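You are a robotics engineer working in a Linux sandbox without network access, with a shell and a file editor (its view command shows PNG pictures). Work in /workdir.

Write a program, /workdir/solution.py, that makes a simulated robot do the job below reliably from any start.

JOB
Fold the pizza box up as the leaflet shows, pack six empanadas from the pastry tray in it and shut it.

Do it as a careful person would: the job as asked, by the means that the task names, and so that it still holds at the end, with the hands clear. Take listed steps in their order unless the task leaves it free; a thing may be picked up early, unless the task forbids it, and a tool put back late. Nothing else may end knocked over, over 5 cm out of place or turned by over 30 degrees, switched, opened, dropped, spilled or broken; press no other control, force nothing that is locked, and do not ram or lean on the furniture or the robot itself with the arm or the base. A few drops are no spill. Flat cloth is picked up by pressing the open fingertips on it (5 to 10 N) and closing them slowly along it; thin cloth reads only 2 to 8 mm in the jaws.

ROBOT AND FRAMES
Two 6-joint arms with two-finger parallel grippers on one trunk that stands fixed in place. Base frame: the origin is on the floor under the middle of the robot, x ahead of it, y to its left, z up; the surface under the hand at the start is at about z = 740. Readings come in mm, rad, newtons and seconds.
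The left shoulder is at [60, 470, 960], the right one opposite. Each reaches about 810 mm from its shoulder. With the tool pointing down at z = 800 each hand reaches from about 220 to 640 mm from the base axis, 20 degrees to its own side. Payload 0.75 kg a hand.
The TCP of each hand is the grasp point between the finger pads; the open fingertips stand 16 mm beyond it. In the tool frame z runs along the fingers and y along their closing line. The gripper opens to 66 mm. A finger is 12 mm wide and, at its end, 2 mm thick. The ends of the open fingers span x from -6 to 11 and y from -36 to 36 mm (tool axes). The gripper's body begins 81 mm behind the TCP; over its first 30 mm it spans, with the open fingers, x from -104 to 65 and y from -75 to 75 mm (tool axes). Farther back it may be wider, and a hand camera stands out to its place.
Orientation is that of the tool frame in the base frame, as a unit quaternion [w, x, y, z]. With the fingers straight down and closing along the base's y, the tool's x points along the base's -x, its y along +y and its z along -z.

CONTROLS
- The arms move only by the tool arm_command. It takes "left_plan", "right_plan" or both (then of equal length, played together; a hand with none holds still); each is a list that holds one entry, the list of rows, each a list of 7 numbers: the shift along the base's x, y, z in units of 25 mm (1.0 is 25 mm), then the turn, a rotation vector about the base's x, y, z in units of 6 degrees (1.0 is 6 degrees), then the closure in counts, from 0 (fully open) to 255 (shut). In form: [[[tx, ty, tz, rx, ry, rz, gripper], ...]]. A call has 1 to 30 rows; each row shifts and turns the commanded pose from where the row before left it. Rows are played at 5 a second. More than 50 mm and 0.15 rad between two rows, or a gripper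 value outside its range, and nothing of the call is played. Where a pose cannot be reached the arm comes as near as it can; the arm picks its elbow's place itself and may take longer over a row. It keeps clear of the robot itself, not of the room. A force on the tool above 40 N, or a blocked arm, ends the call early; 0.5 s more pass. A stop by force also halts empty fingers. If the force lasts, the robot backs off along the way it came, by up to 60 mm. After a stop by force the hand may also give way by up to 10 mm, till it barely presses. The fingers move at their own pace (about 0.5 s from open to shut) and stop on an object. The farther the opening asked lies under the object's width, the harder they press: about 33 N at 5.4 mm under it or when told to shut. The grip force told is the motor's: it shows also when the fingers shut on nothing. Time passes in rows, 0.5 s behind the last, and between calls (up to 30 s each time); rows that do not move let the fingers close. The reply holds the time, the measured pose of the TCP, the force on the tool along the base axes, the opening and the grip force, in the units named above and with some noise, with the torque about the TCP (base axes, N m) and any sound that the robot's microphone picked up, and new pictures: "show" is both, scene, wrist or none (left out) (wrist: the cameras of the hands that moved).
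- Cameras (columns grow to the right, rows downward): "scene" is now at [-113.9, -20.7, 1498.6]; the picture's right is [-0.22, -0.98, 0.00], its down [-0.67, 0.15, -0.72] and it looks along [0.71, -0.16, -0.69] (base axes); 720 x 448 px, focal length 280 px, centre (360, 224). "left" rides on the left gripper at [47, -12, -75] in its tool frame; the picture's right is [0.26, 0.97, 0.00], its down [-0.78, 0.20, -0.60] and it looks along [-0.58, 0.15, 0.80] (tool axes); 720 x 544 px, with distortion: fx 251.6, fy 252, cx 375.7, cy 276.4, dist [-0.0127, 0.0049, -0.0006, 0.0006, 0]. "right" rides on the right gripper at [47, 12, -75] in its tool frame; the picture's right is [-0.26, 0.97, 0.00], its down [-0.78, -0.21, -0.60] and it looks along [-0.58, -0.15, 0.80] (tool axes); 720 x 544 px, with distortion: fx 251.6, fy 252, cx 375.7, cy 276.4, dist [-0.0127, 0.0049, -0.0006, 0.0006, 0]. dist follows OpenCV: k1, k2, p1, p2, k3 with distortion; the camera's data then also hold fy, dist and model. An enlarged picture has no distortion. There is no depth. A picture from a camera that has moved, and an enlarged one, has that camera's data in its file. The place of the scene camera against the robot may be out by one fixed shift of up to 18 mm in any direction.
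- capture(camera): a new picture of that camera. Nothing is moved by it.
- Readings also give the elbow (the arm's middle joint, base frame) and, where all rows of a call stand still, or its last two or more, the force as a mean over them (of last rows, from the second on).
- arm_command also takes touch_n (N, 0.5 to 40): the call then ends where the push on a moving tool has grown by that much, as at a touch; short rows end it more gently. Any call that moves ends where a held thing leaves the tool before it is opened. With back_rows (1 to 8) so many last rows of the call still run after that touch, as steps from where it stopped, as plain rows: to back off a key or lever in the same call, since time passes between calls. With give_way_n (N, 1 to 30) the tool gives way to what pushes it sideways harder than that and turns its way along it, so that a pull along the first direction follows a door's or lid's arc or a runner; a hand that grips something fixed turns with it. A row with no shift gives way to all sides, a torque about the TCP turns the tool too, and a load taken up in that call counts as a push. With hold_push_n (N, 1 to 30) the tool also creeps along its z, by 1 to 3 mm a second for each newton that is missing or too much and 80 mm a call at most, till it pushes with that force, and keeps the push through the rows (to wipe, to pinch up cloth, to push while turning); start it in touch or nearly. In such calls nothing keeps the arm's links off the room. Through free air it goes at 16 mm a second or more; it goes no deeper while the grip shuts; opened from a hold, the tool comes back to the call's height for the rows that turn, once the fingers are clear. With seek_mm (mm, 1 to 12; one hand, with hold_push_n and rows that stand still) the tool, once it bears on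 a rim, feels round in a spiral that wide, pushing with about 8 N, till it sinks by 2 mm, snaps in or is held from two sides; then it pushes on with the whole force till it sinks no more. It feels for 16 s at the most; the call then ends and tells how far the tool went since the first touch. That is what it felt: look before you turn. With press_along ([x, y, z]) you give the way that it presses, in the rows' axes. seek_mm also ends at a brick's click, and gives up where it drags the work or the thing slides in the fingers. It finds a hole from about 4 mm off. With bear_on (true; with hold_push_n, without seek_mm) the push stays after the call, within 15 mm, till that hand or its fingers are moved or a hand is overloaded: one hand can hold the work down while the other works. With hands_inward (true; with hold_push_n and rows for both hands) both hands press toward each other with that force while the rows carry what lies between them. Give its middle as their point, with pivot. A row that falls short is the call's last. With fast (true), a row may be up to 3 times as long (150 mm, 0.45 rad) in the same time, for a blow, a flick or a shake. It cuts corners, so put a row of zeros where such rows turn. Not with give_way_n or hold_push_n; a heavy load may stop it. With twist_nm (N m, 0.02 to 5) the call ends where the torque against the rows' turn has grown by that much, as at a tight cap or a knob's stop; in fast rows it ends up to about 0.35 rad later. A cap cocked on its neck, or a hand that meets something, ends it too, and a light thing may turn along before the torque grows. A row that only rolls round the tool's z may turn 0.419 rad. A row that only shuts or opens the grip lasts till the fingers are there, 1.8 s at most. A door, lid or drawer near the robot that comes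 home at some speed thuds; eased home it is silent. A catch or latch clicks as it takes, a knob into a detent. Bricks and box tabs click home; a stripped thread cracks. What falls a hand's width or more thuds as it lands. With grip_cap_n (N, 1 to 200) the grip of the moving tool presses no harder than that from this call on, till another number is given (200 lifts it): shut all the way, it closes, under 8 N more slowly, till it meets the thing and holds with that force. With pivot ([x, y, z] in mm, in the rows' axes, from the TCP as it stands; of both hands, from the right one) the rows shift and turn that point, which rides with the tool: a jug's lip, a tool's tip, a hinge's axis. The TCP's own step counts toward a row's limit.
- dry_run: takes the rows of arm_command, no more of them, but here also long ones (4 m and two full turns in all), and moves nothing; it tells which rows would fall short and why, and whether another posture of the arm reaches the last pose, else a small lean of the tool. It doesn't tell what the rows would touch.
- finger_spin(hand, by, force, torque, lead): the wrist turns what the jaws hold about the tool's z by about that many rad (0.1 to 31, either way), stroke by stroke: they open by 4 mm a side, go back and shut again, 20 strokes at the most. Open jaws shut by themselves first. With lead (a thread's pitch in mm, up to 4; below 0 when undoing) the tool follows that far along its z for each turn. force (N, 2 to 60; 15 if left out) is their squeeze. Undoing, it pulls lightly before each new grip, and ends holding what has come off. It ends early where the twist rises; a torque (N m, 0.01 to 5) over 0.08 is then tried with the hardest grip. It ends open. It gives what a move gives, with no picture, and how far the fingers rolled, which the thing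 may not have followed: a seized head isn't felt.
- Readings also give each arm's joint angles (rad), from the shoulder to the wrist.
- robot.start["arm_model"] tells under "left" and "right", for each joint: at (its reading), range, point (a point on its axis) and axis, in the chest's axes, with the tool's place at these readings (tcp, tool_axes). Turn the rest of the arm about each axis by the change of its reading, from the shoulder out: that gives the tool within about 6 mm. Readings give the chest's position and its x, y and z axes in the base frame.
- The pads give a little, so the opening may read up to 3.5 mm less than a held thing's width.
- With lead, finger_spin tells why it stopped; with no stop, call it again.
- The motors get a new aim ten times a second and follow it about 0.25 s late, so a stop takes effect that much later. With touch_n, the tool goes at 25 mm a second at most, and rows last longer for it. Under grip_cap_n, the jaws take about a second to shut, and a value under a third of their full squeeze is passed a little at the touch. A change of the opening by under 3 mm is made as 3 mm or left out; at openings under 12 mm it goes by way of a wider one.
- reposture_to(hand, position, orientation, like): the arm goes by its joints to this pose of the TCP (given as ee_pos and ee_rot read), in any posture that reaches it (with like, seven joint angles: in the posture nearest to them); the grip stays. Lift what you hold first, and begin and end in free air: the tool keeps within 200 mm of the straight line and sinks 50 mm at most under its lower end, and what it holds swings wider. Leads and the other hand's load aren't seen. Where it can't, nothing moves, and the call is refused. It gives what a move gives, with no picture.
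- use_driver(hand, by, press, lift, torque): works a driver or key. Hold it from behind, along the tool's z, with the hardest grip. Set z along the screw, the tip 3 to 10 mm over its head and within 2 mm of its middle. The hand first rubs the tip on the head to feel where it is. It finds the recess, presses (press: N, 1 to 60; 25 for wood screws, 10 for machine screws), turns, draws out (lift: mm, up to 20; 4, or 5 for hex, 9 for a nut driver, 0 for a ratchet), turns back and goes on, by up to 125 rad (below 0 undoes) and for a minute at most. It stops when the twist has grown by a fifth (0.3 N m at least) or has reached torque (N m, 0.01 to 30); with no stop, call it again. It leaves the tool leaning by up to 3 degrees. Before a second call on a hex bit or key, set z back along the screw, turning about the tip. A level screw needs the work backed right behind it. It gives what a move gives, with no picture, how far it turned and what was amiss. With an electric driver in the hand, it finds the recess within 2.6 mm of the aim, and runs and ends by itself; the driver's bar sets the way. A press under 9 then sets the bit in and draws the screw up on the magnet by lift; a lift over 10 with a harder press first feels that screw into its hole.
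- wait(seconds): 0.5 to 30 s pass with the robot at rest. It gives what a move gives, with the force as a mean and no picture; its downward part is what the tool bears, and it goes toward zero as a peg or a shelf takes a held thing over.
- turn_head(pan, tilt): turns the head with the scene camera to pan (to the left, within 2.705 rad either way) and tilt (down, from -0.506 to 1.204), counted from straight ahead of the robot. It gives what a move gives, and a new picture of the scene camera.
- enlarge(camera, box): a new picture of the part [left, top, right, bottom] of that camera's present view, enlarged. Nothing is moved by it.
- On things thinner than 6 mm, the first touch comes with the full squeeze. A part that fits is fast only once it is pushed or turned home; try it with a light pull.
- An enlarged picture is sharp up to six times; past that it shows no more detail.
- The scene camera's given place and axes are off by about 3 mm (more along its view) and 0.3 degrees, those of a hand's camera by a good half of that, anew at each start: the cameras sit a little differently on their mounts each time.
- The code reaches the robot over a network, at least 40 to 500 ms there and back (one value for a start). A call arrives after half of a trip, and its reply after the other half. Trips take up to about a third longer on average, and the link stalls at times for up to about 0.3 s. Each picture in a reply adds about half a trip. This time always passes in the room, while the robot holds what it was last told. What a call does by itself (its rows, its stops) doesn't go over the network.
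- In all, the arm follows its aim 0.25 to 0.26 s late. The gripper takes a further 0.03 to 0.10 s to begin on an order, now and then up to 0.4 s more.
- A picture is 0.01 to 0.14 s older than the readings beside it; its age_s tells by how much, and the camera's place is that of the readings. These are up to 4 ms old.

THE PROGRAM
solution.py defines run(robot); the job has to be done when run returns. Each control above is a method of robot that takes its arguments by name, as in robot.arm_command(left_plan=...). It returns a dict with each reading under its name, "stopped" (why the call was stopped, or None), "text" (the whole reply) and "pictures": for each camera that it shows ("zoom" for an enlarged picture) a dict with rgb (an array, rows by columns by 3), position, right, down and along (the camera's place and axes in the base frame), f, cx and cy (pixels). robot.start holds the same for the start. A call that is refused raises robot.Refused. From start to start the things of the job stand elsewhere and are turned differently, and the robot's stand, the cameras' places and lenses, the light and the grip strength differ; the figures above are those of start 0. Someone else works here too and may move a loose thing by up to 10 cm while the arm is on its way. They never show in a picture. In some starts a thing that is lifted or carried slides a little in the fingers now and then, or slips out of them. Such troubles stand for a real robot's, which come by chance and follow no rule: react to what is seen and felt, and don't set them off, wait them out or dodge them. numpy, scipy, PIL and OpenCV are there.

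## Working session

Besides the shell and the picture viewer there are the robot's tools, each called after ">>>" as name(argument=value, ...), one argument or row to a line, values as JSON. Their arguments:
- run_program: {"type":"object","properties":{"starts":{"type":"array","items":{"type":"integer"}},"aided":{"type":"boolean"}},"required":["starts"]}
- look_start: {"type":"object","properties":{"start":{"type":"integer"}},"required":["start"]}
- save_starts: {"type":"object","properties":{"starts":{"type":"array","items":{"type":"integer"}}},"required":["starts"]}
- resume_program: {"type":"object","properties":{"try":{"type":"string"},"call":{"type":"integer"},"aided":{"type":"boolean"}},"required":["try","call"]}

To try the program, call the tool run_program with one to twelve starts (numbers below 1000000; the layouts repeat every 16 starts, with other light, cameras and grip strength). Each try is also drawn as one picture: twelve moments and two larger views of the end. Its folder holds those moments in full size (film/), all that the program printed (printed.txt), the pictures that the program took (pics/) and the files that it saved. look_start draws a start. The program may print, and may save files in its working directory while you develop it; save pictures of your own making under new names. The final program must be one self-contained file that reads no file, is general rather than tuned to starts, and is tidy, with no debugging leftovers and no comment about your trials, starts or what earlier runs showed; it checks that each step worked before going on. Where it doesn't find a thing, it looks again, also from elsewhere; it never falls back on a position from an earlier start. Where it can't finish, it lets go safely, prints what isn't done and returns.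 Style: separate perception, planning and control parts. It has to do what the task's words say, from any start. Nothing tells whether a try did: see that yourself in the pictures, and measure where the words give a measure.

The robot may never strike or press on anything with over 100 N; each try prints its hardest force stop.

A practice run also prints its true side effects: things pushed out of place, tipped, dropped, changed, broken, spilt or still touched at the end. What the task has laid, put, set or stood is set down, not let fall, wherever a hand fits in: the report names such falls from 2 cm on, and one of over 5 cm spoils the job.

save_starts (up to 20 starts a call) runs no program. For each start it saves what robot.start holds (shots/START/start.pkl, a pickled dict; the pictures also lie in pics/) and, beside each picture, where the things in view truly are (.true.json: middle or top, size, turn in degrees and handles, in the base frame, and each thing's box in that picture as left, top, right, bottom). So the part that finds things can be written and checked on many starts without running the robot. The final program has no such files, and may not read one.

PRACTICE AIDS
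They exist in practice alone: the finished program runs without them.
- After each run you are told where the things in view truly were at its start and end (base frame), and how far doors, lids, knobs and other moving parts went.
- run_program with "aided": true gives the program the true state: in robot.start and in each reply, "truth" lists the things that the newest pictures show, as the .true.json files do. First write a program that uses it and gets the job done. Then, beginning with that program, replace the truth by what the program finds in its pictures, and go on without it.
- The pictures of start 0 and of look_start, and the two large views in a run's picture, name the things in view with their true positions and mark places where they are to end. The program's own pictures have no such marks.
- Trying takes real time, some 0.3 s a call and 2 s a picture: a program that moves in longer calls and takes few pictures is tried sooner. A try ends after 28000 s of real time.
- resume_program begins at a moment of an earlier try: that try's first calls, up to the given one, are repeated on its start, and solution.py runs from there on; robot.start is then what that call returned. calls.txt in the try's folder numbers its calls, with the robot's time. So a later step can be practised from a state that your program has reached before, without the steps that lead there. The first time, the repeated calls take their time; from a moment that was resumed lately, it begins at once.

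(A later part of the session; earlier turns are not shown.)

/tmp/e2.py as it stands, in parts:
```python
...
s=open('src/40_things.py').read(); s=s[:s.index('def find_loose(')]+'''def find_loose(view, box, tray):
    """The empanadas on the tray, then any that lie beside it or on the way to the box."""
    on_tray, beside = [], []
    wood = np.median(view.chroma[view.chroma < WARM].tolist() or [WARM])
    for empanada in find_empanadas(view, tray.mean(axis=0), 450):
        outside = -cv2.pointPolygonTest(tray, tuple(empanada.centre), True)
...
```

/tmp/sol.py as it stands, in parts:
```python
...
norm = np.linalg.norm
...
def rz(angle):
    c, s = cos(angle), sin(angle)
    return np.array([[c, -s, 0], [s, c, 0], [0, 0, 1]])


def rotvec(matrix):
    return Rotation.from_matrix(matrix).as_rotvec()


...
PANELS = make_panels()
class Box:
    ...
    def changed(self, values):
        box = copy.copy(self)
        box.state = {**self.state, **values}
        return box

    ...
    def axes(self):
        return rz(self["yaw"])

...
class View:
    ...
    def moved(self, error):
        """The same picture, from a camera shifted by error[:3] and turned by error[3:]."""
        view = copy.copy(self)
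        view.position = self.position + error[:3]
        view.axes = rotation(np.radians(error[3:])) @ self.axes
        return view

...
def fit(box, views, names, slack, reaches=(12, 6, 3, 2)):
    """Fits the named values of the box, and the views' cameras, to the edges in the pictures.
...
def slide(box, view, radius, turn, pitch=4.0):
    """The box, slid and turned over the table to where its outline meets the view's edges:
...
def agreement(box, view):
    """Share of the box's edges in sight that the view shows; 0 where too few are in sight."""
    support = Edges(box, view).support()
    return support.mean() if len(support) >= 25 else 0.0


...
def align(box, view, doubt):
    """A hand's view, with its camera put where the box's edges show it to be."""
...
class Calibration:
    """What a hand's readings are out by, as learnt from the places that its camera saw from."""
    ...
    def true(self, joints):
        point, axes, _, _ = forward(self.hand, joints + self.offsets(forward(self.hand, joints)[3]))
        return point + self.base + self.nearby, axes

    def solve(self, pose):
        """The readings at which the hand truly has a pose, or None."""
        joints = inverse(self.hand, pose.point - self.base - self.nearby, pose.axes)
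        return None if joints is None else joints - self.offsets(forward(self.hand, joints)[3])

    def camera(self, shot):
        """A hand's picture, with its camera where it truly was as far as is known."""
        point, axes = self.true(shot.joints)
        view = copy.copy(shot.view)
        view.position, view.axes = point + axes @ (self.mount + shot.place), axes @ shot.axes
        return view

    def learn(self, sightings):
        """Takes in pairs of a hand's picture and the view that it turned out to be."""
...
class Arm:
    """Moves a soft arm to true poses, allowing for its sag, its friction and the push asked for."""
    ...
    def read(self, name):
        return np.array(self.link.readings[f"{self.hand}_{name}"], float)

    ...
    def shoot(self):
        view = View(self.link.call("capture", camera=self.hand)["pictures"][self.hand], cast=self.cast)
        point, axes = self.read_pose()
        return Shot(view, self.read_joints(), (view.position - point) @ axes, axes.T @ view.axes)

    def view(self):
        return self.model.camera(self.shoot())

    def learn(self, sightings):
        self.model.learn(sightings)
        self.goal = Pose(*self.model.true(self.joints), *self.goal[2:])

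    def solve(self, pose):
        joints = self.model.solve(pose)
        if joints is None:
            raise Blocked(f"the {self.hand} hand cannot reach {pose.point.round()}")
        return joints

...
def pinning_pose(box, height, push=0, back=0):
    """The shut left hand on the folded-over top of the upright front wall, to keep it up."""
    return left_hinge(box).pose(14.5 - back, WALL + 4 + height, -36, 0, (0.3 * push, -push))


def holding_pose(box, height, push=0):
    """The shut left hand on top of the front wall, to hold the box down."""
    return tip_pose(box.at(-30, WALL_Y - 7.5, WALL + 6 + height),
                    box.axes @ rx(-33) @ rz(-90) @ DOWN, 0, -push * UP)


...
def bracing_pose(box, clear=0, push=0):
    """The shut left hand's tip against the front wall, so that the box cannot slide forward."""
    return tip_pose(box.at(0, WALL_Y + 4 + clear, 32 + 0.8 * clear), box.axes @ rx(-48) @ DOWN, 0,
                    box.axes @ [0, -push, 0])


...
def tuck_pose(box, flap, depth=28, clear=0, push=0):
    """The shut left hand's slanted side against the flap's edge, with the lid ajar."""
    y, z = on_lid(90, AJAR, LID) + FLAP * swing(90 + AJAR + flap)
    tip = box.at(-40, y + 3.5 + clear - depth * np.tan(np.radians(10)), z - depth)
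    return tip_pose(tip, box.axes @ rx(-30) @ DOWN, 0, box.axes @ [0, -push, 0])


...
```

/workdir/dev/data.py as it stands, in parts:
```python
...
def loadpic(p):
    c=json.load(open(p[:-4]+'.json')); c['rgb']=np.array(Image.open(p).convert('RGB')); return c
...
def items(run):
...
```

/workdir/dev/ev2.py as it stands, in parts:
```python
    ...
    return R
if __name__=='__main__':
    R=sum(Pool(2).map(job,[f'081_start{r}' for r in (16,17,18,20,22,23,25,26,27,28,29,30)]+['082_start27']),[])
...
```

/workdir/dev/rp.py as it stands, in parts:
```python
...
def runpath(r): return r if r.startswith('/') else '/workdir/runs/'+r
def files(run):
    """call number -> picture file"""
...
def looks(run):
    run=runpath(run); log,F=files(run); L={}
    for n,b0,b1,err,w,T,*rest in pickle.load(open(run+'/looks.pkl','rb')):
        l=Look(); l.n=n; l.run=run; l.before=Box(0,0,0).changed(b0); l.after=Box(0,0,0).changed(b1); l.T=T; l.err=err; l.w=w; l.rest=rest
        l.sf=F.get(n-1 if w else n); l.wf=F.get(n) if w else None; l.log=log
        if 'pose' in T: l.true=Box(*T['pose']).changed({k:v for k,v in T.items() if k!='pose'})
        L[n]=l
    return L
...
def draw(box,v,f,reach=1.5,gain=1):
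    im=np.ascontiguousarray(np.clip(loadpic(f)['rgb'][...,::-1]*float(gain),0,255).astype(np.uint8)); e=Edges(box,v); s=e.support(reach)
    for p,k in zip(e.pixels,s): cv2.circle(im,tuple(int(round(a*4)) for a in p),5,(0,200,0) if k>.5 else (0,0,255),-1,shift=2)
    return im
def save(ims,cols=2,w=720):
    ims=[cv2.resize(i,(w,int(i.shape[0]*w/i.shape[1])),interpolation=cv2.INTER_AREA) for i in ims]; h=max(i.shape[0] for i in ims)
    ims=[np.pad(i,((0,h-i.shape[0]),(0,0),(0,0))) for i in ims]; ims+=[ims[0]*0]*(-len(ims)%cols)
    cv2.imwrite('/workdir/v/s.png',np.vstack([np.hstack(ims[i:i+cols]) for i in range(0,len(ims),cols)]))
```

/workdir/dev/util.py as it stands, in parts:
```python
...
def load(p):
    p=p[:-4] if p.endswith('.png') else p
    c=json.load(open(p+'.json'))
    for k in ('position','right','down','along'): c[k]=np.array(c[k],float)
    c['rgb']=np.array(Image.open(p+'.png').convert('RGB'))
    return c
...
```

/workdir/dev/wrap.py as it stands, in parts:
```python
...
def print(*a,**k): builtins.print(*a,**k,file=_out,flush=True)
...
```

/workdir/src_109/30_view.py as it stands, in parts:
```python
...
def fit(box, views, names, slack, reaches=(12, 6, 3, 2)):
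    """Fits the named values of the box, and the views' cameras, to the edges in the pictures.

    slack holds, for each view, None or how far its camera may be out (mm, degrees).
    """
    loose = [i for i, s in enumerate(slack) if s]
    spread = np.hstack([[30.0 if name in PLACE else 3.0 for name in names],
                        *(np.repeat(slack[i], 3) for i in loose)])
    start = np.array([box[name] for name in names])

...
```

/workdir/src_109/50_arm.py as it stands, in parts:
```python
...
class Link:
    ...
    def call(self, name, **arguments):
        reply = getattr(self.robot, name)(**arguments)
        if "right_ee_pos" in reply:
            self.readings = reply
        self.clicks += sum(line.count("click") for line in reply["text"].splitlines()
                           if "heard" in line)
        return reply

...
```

View /workdir/v/s.png

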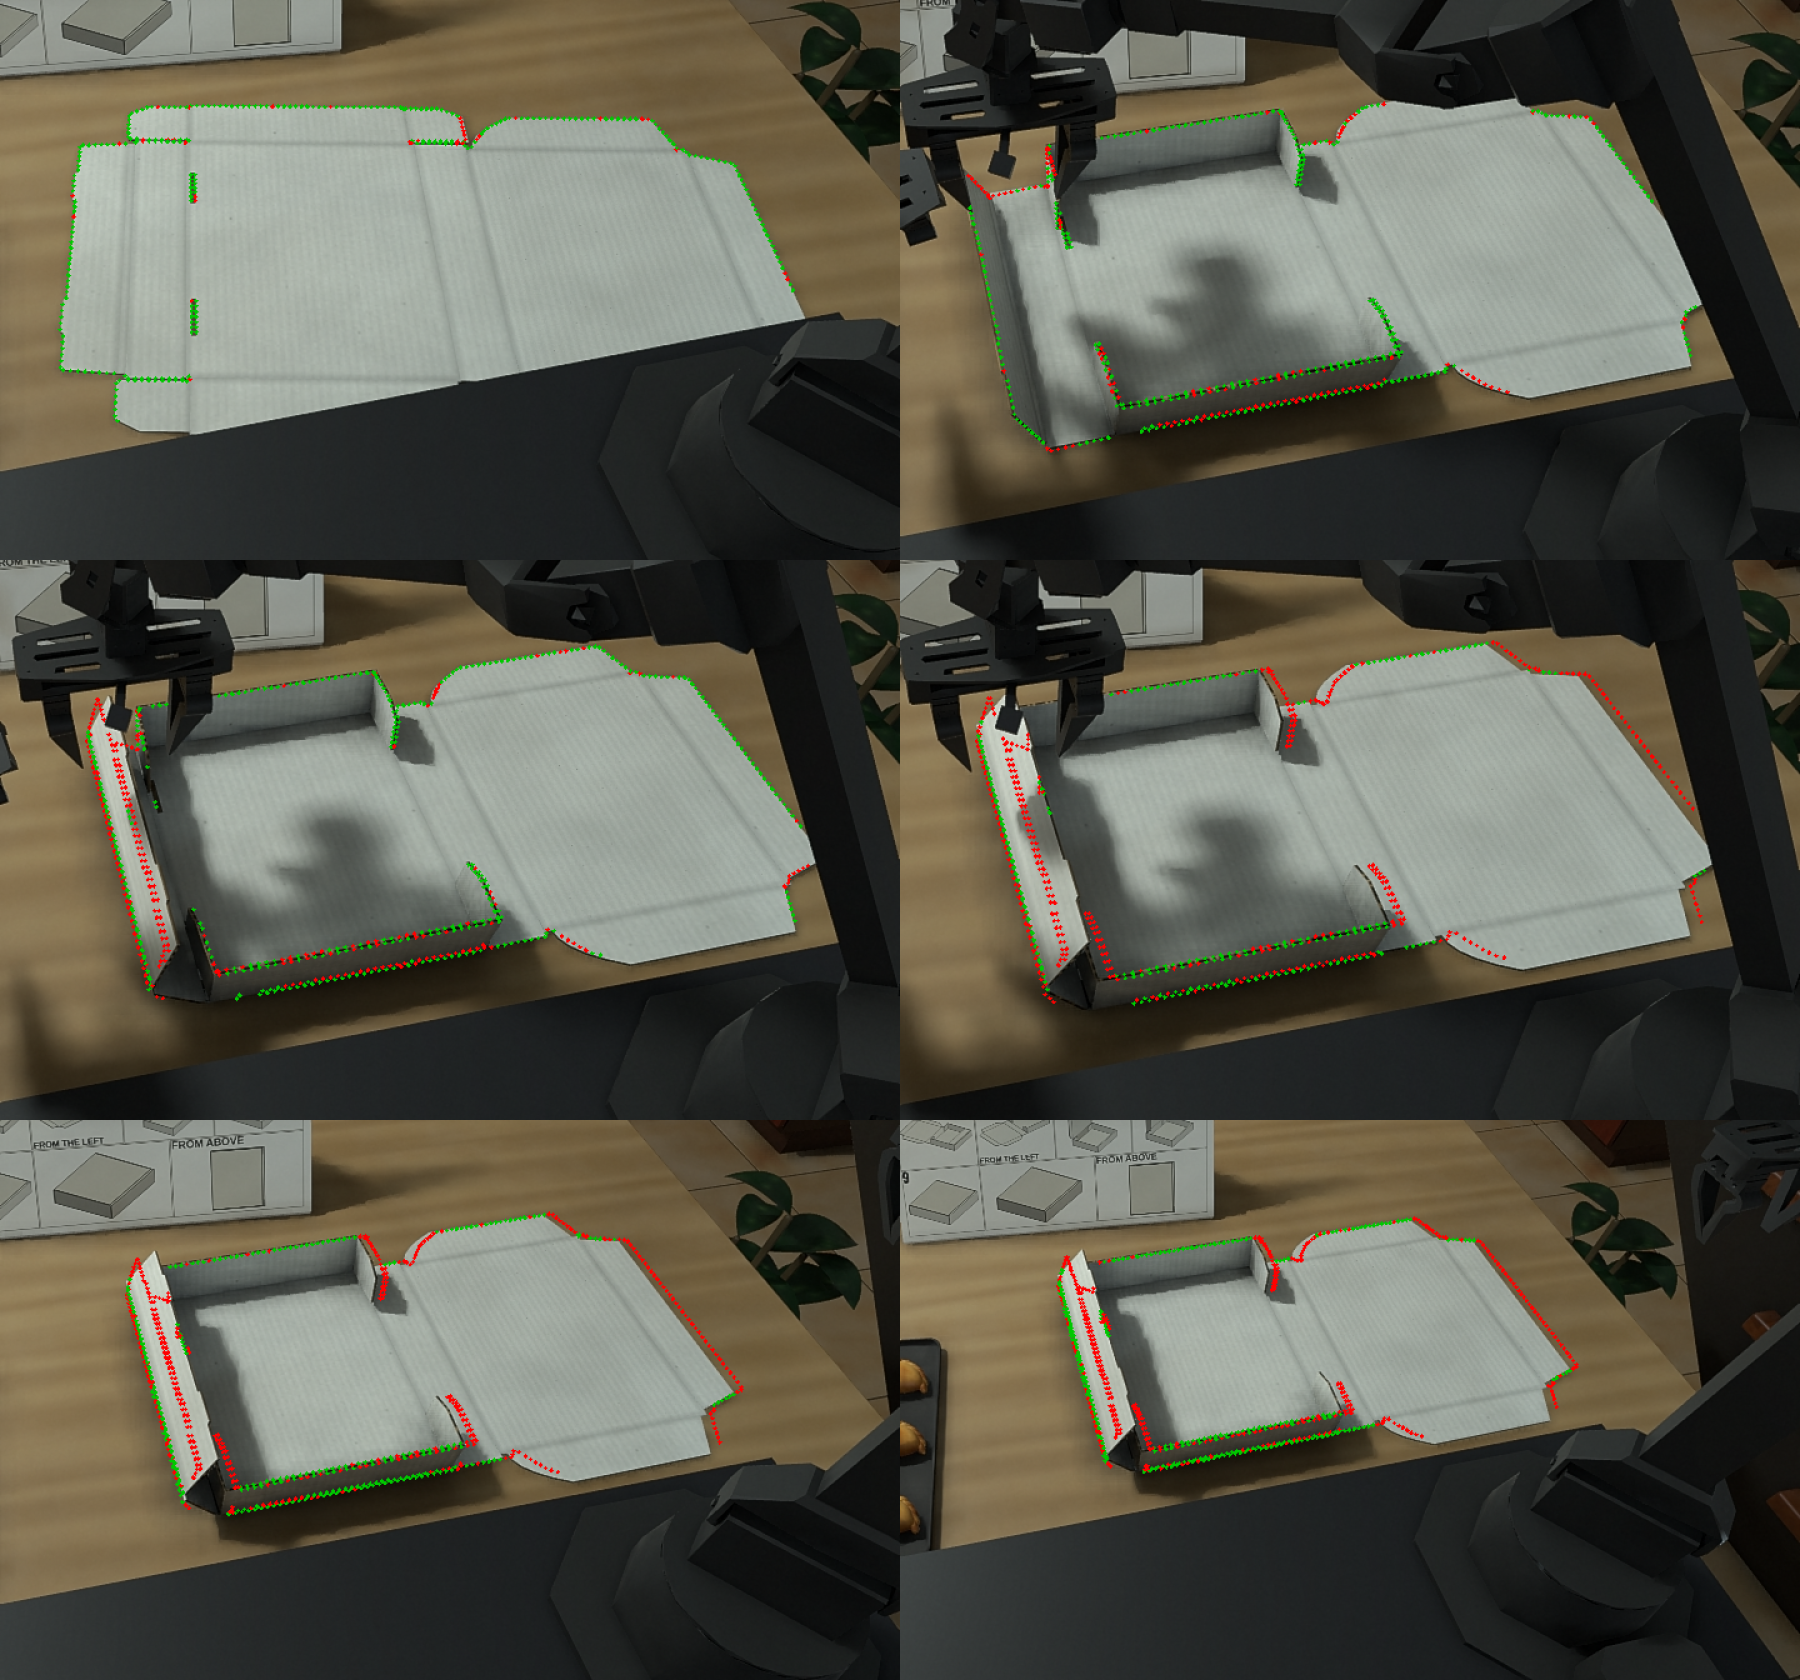

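```bash
cd /workdir/dev && cat > sh.py <<'E'
from rp import *
def sharp(rgb):
    g=np.log(rgb.astype(np.float32).mean(2)+8)
    def grad(s):
        b=cv2.GaussianBlur(g,(0,0),s); return np.hypot(*np.gradient(b))
    f,c=grad(0.6),grad(2.5)
    m=c>np.percentile(c,99)
    return float(np.median(cv2.dilate(f,np.ones((3,3),np.uint8))[m]/c[m]))
rows=[]
for r in sorted(glob.glob('/workdir/runs/10[069]_*')+glob.glob('/workdir/runs/110_*')):
    o=open(r+'/out.txt').read() if glob.glob(r+'/out.txt') else ''
    w=[float(x) for x in re.findall(r' w(\d\.\d\d)',o)]; s=[float(x) for x in re.findall(r' s(\d\.\d\d)',o)]
    S={c:np.median([sharp(loadpic(f)['rgb']) for f in sorted(glob.glob(r+f'/pics/*_{c}.png'))[1:6]]) for c in('left','right','zoom')}
    cal=re.findall(r'learn (\d+)',o)
    print(r[-12:],' '.join(f'{k} {v:.2f}' for k,v in S.items()),'w %.2f %.2f s %.2f %.2f'%(np.median(w or [0]),np.percentile(w or [0],10),np.median(s or [0]),min(s or [0])),cal)
E
python3 sh.py
```

```text
/100_start48 left nan right 3.36 zoom 4.20 w 0.00 0.00 s 0.88 0.87 ['7', '7', '7']
/100_start49 left 2.71 right 2.94 zoom 3.90 w 0.69 0.51 s 0.75 0.40 ['7', '7', '7', '5', '6', '6']
/100_start50 left 3.46 right 3.21 zoom 3.21 w 0.69 0.49 s 0.72 0.40 ['6', '7', '7', '3', '3', '3', '7', '6', '6']
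/100_start51 left 3.46 right 2.90 zoom 3.72 w 0.73 0.51 s 0.73 0.52 ['5', '7', '7', '5', '7', '7']
/100_start52 left 2.82 right 3.12 zoom 3.48 w 0.78 0.52 s 0.71 0.43 ['6', '7', '7', '4', '4', '5']
/100_start53 left 2.97 right 2.71 zoom 3.82 w 0.69 0.46 s 0.74 0.50 ['4', '7', '7', '2', '6', '6']
/100_start54 left 2.91 right 2.95 zoom 4.63 w 0.72 0.45 s 0.75 0.44 ['7', '7', '7', '3', '7', '7']
/100_start57 left 2.94 right 3.52 zoom 3.17 w 0.74 0.58 s 0.74 0.36 ['7', '7', '7', '3', '5', '4', '10', '9', '10']
/100_start59 left 2.51 right 2.82 zoom 3.24 w 0.71 0.49 s 0.66 0.53 ['5', '6', '6', '2', '6', '6']
/100_start60 left 2.68 right 3.20 zoom 3.63 w 0.71 0.52 s 0.76 0.56 ['6', '7', '6', '4', '6', '6']
/100_start61 left 2.89 right 2.69 zoom 3.36 w 0.70 0.47 s 0.75 0.43 ['7', '7', '7', '5', '4', '5']
/100_start63 left 2.94 right 2.80 zoom 3.80 w 0.71 0.51 s 0.75 0.52 ['7', '7', '7', '7', '7', '7']
/106_start64 left 2.94 right 3.36 zoom 3.70 w 0.78 0.55 s 0.76 0.56 ['7', '7', '7', '6', '7', '7']
/106_start65 left 2.36 right 2.57 zoom 3.65 w 0.67 0.46 s 0.72 0.46 ['5', '7', '7', '3', '3', '3', '5', '5', '5']
/106_start66 left 3.21 right 2.60 zoom 3.25 w 0.69 0.50 s 0.71 0.44 ['6', '6', '6', '6', '7', '7']
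/106_start67 left 2.85 right 2.88 zoom 3.22 w 0.73 0.46 s 0.70 0.48 ['5', '7', '7', '4', '5', '7']
/106_start68 left 2.70 right 2.79 zoom 4.34 w 0.70 0.52 s 0.71 0.49 ['5', '7', '7', '2', '2', '3', '6', '6', '6']
/106_start69 left 2.94 right 2.36 zoom 3.95 w 0.65 0.48 s 0.74 0.48 ['4', '6', '5', '2', '5', '5']
/106_start70 left 3.15 right 2.69 zoom 3.54 w 0.66 0.49 s 0.75 0.64 ['7', '7', '7', '3', '7', '7']
/106_start71 left 2.90 right 3.49 zoom 4.35 w 0.76 0.59 s 0.80 0.00 ['7', '7', '7', '4', '5', '6']
/106_start72 left 3.13 right 2.93 zoom 3.69 w 0.79 0.46 s 0.78 0.50 ['7', '7', '7', '5', '7', '7']
/106_start73 left 2.86 right 2.73 zoom 3.92 w 0.72 0.54 s 0.75 0.50 ['6', '7', '7', '5', '5', '5']
/106_start74 left 2.36 right 2.80 zoom 3.37 w 0.70 0.48 s 0.74 0.53 ['7', '7', '7', '2', '3', '6', '7', '8']
/106_start75 left 3.34 right 3.01 zoom 3.81 w 0.69 0.54 s 0.72 0.46 ['7', '7', '7', '2', '7', '6']
/109_start76 left 2.96 right 2.85 zoom 3.30 w 0.71 0.52 s 0.75 0.55 ['6', '6', '6', '5', '6', '6']
/109_start77 left 3.04 right 3.33 zoom 3.67 w 0.76 0.45 s 0.74 0.43 ['7', '7', '7', '6', '5', '6']
/109_start78 left 2.81 right 3.39 zoom 3.44 w 0.79 0.57 s 0.74 0.48 ['7', '7', '7', '5', '6', '6']
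/109_start79 left 3.06 right 3.11 zoom 3.47 w 0.74 0.53 s 0.72 0.53 ['7', '7', '7', '7', '7', '7']
/109_start80 left 2.55 right 2.99 zoom 3.40 w 0.73 0.55 s 0.73 0.51 ['7', '7', '7', '3', '5', '5']
/109_start82 left 2.92 right 3.37 zoom 3.64 w 0.72 0.51 s 0.72 0.48 ['5', '7', '7', '5', '6', '6']
/109_start83 left 2.38 right 3.14 zoom 3.17 w 0.73 0.50 s 0.74 0.54 ['4', '7', '7', '3', '5', '6']
/109_start84 left 3.07 right 3.15 zoom 4.35 w 0.72 0.51 s 0.72 0.48 ['5', '7', '7', '4', '5', '5']
/109_start85 left 2.47 right 3.30 zoom 4.48 w 0.76 0.53 s 0.73 0.46 ['7', '7', '7', '3', '6', '6']
/109_start86 left 3.08 right 3.02 zoom 4.57 w 0.66 0.48 s 0.71 0.50 ['7', '7', '7', '2', '7', '7']
/109_start87 left 2.78 right 2.87 zoom 3.50 w 0.76 0.54 s 0.74 0.48 ['7', '7', '7', '5', '6', '7']
/109_start88 left 3.18 right 3.09 zoom 3.17 w 0.70 0.48 s 0.72 0.43 ['6', '6', '6', '5', '7', '7']
110_start100 left 2.32 right 2.83 zoom 3.33 w 0.00 0.00 s 0.00 0.00 []
/110_start89 left 2.40 right 2.81 zoom 3.22 w 0.00 0.00 s 0.00 0.00 []
/110_start90 left 3.00 right 3.33 zoom 3.45 w 0.00 0.00 s 0.00 0.00 []
/110_start91 left 2.54 right 3.13 zoom 4.56 w 0.00 0.00 s 0.00 0.00 []
/110_start92 left 3.25 right 2.72 zoom 4.18 w 0.00 0.00 s 0.00 0.00 []
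/110_start93 left 2.95 right 3.24 zoom 3.50 w 0.00 0.00 s 0.00 0.00 []
/110_start94 left 3.02 right 3.35 zoom 3.66 w 0.00 0.00 s 0.00 0.00 []
/110_start95 left 2.83 right 3.39 zoom 3.39 w 0.00 0.00 s 0.00 0.00 []
/110_start96 left 3.14 right 2.86 zoom 3.27 w 0.00 0.00 s 0.00 0.00 []
/110_start97 left 2.92 right 2.62 zoom 3.70 w 0.00 0.00 s 0.00 0.00 []
/110_start98 left 3.36 right 2.91 zoom 4.23 w 0.00 0.00 s 0.00 0.00 []
/110_start99 left 3.01 right 2.98 zoom 3.98 w 0.00 0.00 s 0.00 0.00 []
numpy/_core/fromnumeric.py:3860: RuntimeWarning: Mean of empty slice.
  return _methods._mean(a, axis=axis, dtype=dtype,
numpy/_core/_methods.py:144: RuntimeWarning: invalid value encountered in scalar divide
  ret = ret.dtype.type(ret / rcount)
```

```bash
cd /workdir/dev && cat > cal2.py <<'E'
from rp import *
import rp
class FL: pass
def shots(run,hand):
    run=runpath(run); L=looks(run); log=next(iter(L.values())).log; _,F=files(run)
    o=open(run+'/out.txt').read(); ck=[0]+[int(x) for x in re.findall(r'^CK\d call (\d+)',o,re.M)]
    a,b=(ck[3],ck[4]) if hand=='left' else (0,ck[1]); out=[]; last=None
    for j,(n,k,r,P) in enumerate(log[:b]):
        if 'right_ee_pos' in r: last=r
        if j>=a and n=='capture' and k['camera']==hand and len(out)<7:
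            fl=FL(); fl.readings=last; arm=Arm.__new__(Arm); arm.link=fl; arm.hand=hand; arm.cast=0.
            pic=dict(P[hand]); pic['rgb']=loadpic(F[j+1])['rgb']; fl.call=lambda *a,**k:{'pictures':{hand:pic}}
            l=L[j+2]; out.append((arm.shoot(),l.after,F[j+1],l))
    ref=pickle.load(open(sorted(glob.glob(run+'/ck*.pkl'))[-1],'rb'))[0][hand].model
    return out,ref
RUNS=[r for r in sorted(glob.glob('/workdir/runs/10[069]_*')) if glob.glob(r+'/ck4.pkl')]
if __name__=='__main__':
    ims=[]
    for r in ('106_start65','100_start57','106_start68'):
        S,ref=shots(r,'left'); l=S[0][3]
        print(r,{k:(round(l.after[k]),round(l.T.get(k,-1))) for k in PANELS if l.after[k] or l.T.get(k,0)>1})
        for i,(s,b,f,l) in enumerate(S):
            v=align(b,ref.camera(s),1.5); t=b.changed({k:v for k,v in l.T.items() if k!='pose'})
            print(round(agreement(b,v),2),round(agreement(t,align(t,ref.camera(s),1.5)),2),end=' | ')
            if i in (2,3,4): ims.append(draw(b,v,f))
        print()
    save(ims,3,640)
E
python3 cal2.py
```

```text
106_start65 {'far side': (84, 83), 'far front ear': (88, 87), 'far back ear': (89, 90), 'near side': (85, 85), 'near front ear': (89, 87), 'near back ear': (90, 90), 'wall top': (65, 66), 'inner wall': (0, 1)}
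0.47 0.5 | 0.73 0.72 | 0.48 0.62 | 0.62 0.61 | 0.49 0.54 | 0.63 0.72 | 0.38 0.48 | 
100_start57 {'far side': (80, 79), 'far front ear': (85, 83), 'far back ear': (81, 82), 'near side': (80, 80), 'near front ear': (85, 83), 'near back ear': (81, 80), 'wall top': (66, 64), 'inner wall': (0, 1)}
0.58 0.63 | 0.61 0.63 | 0.71 0.68 | 0.64 0.7 | 0.64 0.67 | 0.74 0.75 | 0.55 0.64 | 
106_start68 {'far side': (84, 84), 'far front ear': (89, 87), 'far back ear': (89, 90), 'near side': (84, 84), 'near front ear': (88, 86), 'near back ear': (89, 89), 'wall top': (67, 62), 'inner wall': (0, 5)}
0.57 0.63 | 0.73 0.74 | 0.65 0.64 | 0.55 0.61 | 0.52 0.53 | 0.74 0.72 | 0.55 0.64 | 
```

View /workdir/v/s.png

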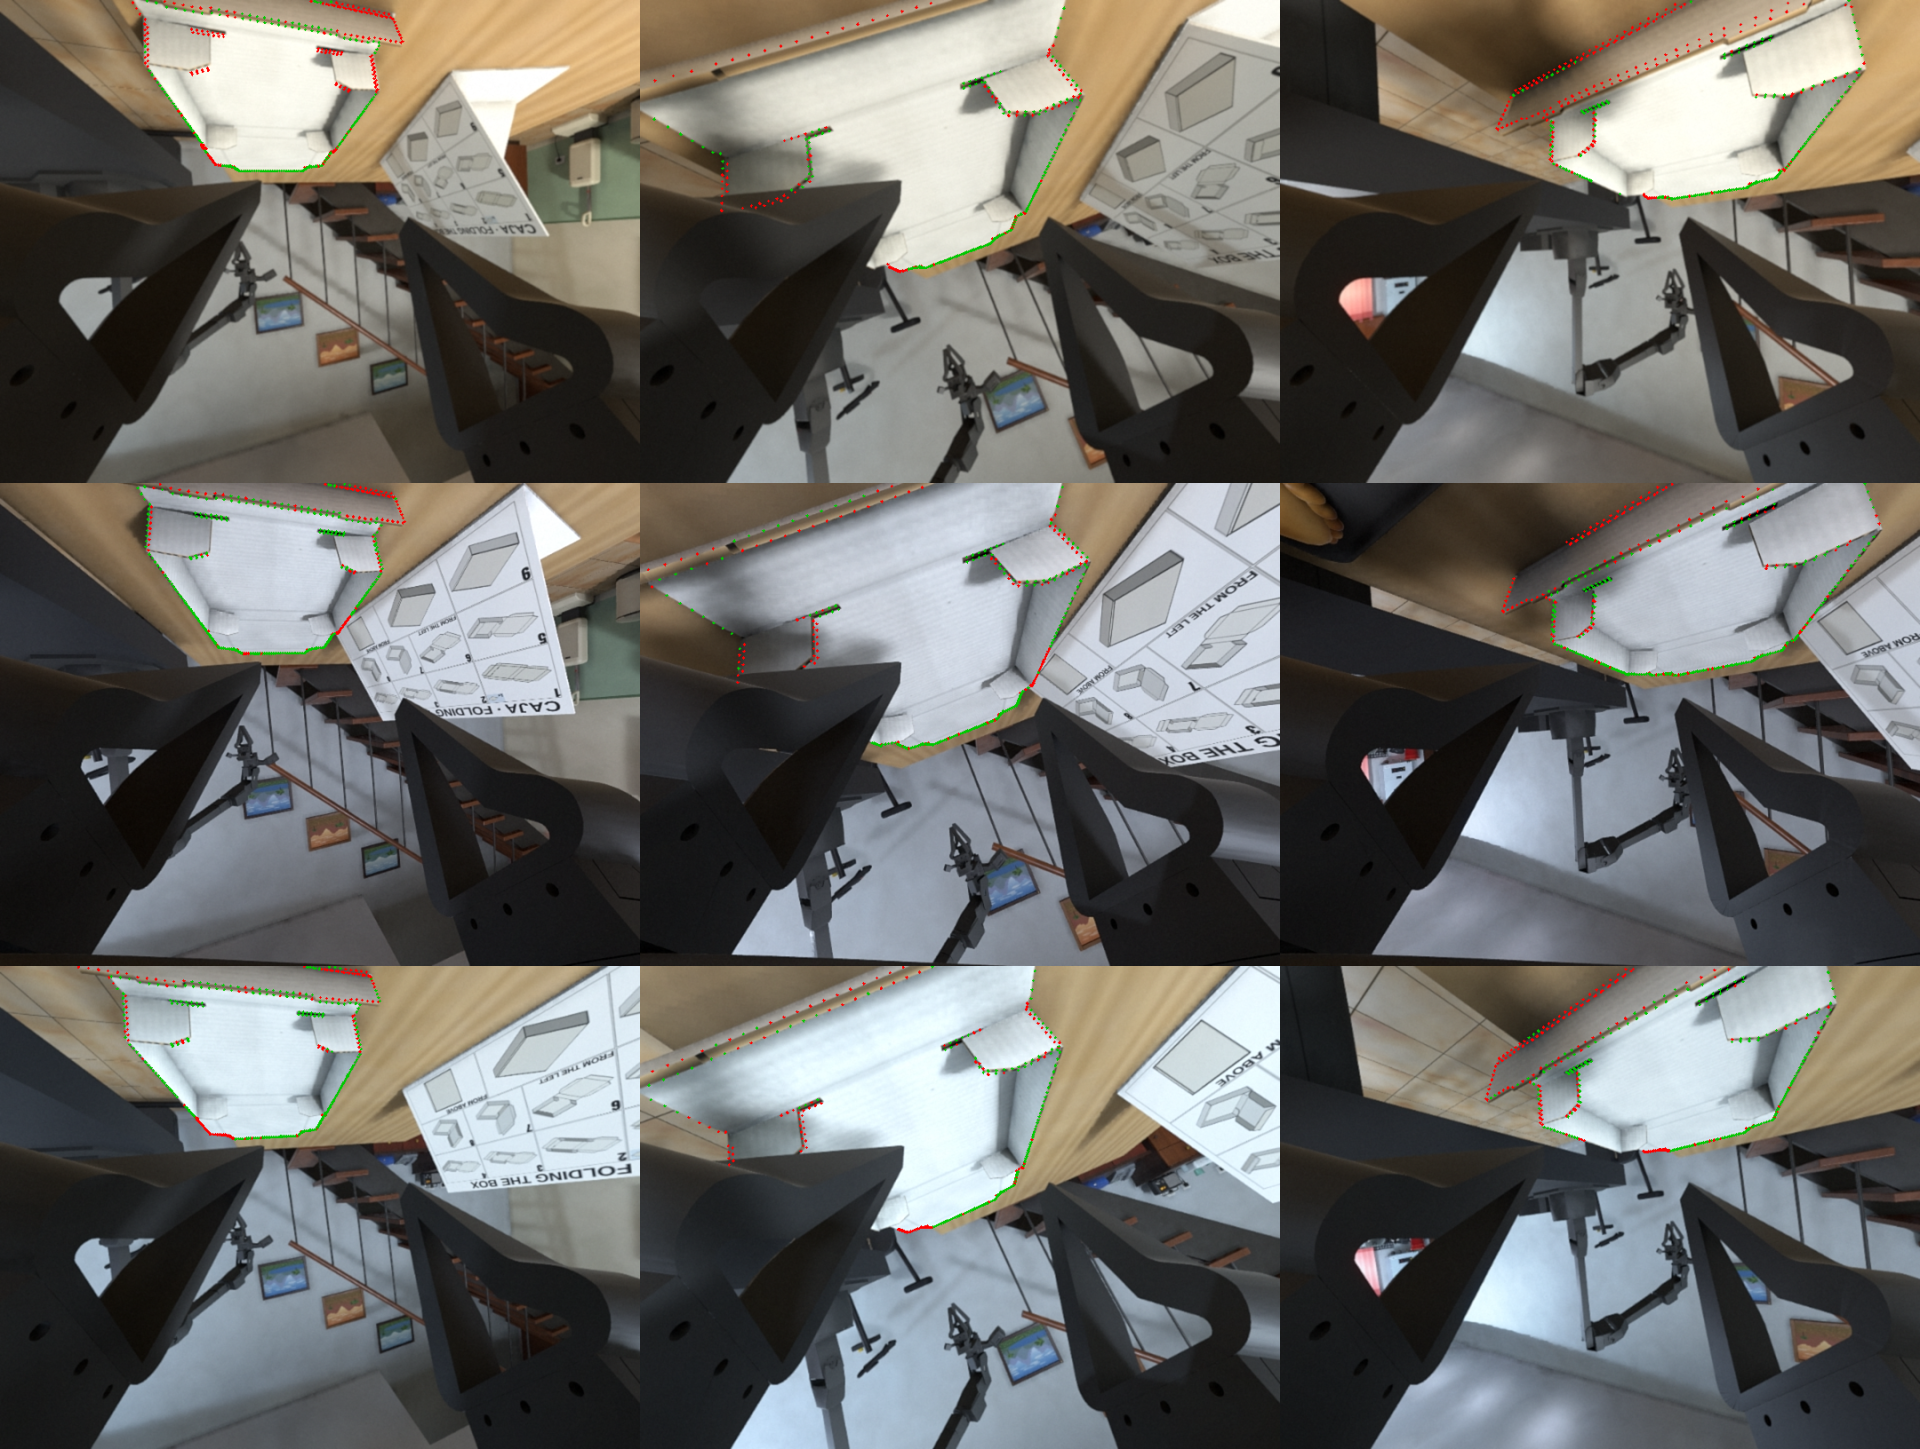

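```bash
cd /workdir/dev && cat > cal3.py <<'E'
from cal2 import *
from multiprocessing import Pool
cv2.setNumThreads(1)
def align2(box,view,doubt):
    starts=[view]
    if doubt>1.5:
        for seen in slide(box,view,48,8,pitch=3.0)[:1]:
            turn=np.array([0,0,box["yaw"]-seen["yaw"]]); place=box.origin+rz(turn[2])@(view.position-seen.origin)
            starts.append(view.moved(np.r_[place-view.position,turn]))
    reaches=(24,16,8,4) if doubt>1.5 else (12,6,3)
    return [fit(box,[v],[],[(2.5*doubt,.6*doubt)],reaches)[1][0] for v in starts]
def one(r):
    S,ref=shots(r,'left'); rows=[]; res=[]
    b=S[0][1]; J=[ref.solve(p) for p in (pinning_pose(b,0),holding_pose(b,0),bracing_pose(b),tuck_pose(b,70))]
    for variant,limit in ((0,.6),(1,.47)):
        m=Calibration('left'); cnt=[]
        for doubt in (6,3,1.5):
            V=[]
            for s,b,f,l in S:
                c=align2(b,m.camera(s),doubt); a=[agreement(b,v) for v in c]; R=ref.camera(s)
                if variant: rows+=[(doubt,i,x,norm(v.position-R.position),np.degrees(norm(rotvec(v.axes@R.axes.T)))) for i,(x,v) in enumerate(zip(a,c))]
                k=int(np.argmax(a)) if variant else -1
                if a[k]>limit: V.append((s,c[k]))
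            m.samples=[]; m.learn(V); cnt.append(len(V))
        res.append((cnt,np.array([norm(m.camera(s).position-v.position) for s,v in V]).max().round(1) if V else 0,round(max(norm(m.true(j)[0]-ref.true(j)[0]+ref.nearby) for j in J if j is not None),1)))
    print(r[-12:],res,flush=True)
    return rows
if __name__=='__main__':
    rows=np.vstack(Pool(2).map(one,RUNS,1)); np.save('cal3.npy',rows)
E
time OMP_NUM_THREADS=1 OPENBLAS_NUM_THREADS=1 timeout 570 python3 cal3.py 2>&1 | sed 's/np.float64//g'; python3 - <<'E'
import numpy as np
r=np.load('/workdir/dev/cal3.npy'); ok=(r[:,3]<8)&(r[:,4]<1.5)
e=np.arange(.2,.85,.05); print(e.round(2)); print('right',np.histogram(r[ok,2],e)[0]); print('wrong',np.histogram(r[~ok,2],e)[0])
for d in (6,3,1.5):
    for i in (0,1):
        m=(r[:,0]==d)&(r[:,1]==i)
        if m.any(): print(d,i,ok[m].mean().round(2))
print(r[~ok&(r[:,2]>.47)].round(2))
E
```

```text
/100_start50 [([3, 3, 3], (0.9), (0.4)), ([6, 5, 7], (2.9), (1.8))]
/100_start49 [([5, 6, 6], (1.5), (1.0)), ([7, 7, 7], (1.5), (1.2))]
/100_start51 [([5, 7, 7], (1.7), (0.7)), ([6, 7, 7], (1.7), (0.8))]
/100_start52 [([4, 4, 5], (1.6), (0.9)), ([6, 7, 7], (2.0), (1.7))]
/100_start53 [([2, 6, 6], (1.3), (0.4)), ([5, 7, 7], (1.4), (0.4))]
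/100_start54 [([3, 7, 7], (1.8), (0.3)), ([4, 7, 7], (1.8), (0.4))]
/100_start59 [([2, 6, 6], (1.6), (1.0)), ([4, 7, 7], (1.9), (1.5))]
/100_start60 [([4, 6, 6], (1.5), (0.6)), ([7, 7, 7], (1.9), (1.1))]
/100_start61 [([5, 4, 5], (0.9), (0.5)), ([5, 6, 7], (2.6), (1.8))]
/100_start63 [([7, 7, 7], (1.2), (0.3)), ([7, 7, 7], (1.0), (0.3))]
/106_start64 [([6, 7, 7], (1.4), (0.5)), ([7, 7, 7], (1.4), (0.6))]
/106_start65 [([3, 3, 3], (1.1), (0.5)), ([6, 5, 6], (2.2), (2.3))]
/106_start66 [([6, 7, 7], (2.7), (0.2)), ([7, 7, 7], (3.0), (0.2))]
/106_start67 [([4, 5, 7], (2.3), (0.4)), ([6, 7, 7], (2.4), (0.4))]
/106_start68 [([2, 2, 3], (1.3), (0.3)), ([6, 6, 7], (1.9), (1.2))]
/106_start69 [([2, 5, 5], (1.7), (0.8)), ([5, 7, 7], (2.0), (1.2))]
/106_start72 [([5, 7, 7], (1.6), (0.2)), ([6, 7, 7], (1.6), (0.3))]
/106_start73 [([5, 5, 5], (1.5), (2.5)), ([7, 7, 7], (1.8), (1.8))]
/106_start74 [([1, 2, 3], (1.2), (1.1)), ([5, 6, 6], (1.4), (0.9))]
/106_start75 [([2, 7, 6], (1.0), (0.3)), ([4, 7, 7], (1.1), (0.2))]
/109_start76 [([5, 6, 6], (1.0), (0.5)), ([7, 7, 7], (1.1), (0.5))]
/109_start77 [([6, 5, 6], (1.5), (0.4)), ([6, 6, 7], (1.7), (1.0))]
/109_start78 [([5, 6, 6], (1.5), (0.7)), ([7, 7, 7], (5.5), (0.6))]
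/109_start79 [([7, 7, 7], (0.9), (0.3)), ([7, 7, 7], (0.9), (0.3))]
/109_start80 [([3, 5, 5], (1.4), (0.6)), ([6, 7, 7], (1.1), (0.9))]
/109_start82 [([5, 6, 6], (1.8), (0.6)), ([7, 7, 7], (1.8), (0.6))]
/109_start83 [([3, 5, 6], (2.1), (1.0)), ([6, 7, 7], (2.6), (1.7))]
/109_start84 [([4, 5, 5], (1.5), (0.3)), ([7, 7, 7], (1.6), (0.6))]
/109_start85 [([3, 6, 6], (1.3), (0.6)), ([5, 7, 7], (1.4), (0.7))]
/109_start86 [([2, 7, 7], (1.0), (0.4)), ([4, 7, 7], (1.0), (0.4))]
/109_start87 [([5, 6, 7], (1.6), (0.7)), ([6, 7, 7], (1.5), (0.6))]
/109_start88 [([5, 7, 7], (4.8), (0.7)), ([7, 7, 7], (4.7), (0.6))]
[0.2  0.25 0.3  0.35 0.4  0.45 0.5  0.55 0.6  0.65 0.7  0.75 0.8 ]
right [  0   0   0   5   4  22  42  86 163 244 198 148]
wrong [18 23 14 26 10  9  8  3  1  1  0  0]
6 0 0.78
6 1 0.68
3 0 0.97
3 1 0.97
1.5 0 1.0
[[ 6.    0.    0.54 11.89  0.95]
 [ 6.    0.    0.51 17.57  3.53]
 [ 6.    0.    0.48 36.32  6.47]
 [ 6.    1.    0.68  8.13  1.02]
 [ 6.    0.    0.5   5.14  1.58]
 [ 6.    0.    0.47 20.57  4.09]
 [ 6.    1.    0.48 64.78  0.46]
 [ 6.    1.    0.52 33.49  1.44]
 [ 6.    0.    0.6   9.98  1.58]
 [ 6.    1.    0.56 11.85  1.9 ]
 [ 6.    1.    0.53 57.08  1.15]
 [ 3.    0.    0.6   9.94  1.51]
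 [ 3.    1.    0.6   9.94  1.51]
 [ 6.    0.    0.53  3.1   1.6 ]
 [ 3.    0.    0.55  3.06  1.6 ]
 [ 3.    1.    0.55  3.06  1.6 ]
 [ 6.    1.    0.47 33.57  0.71]]
real	2m23.733s
user	4m36.765s
sys	0m5.454s
```

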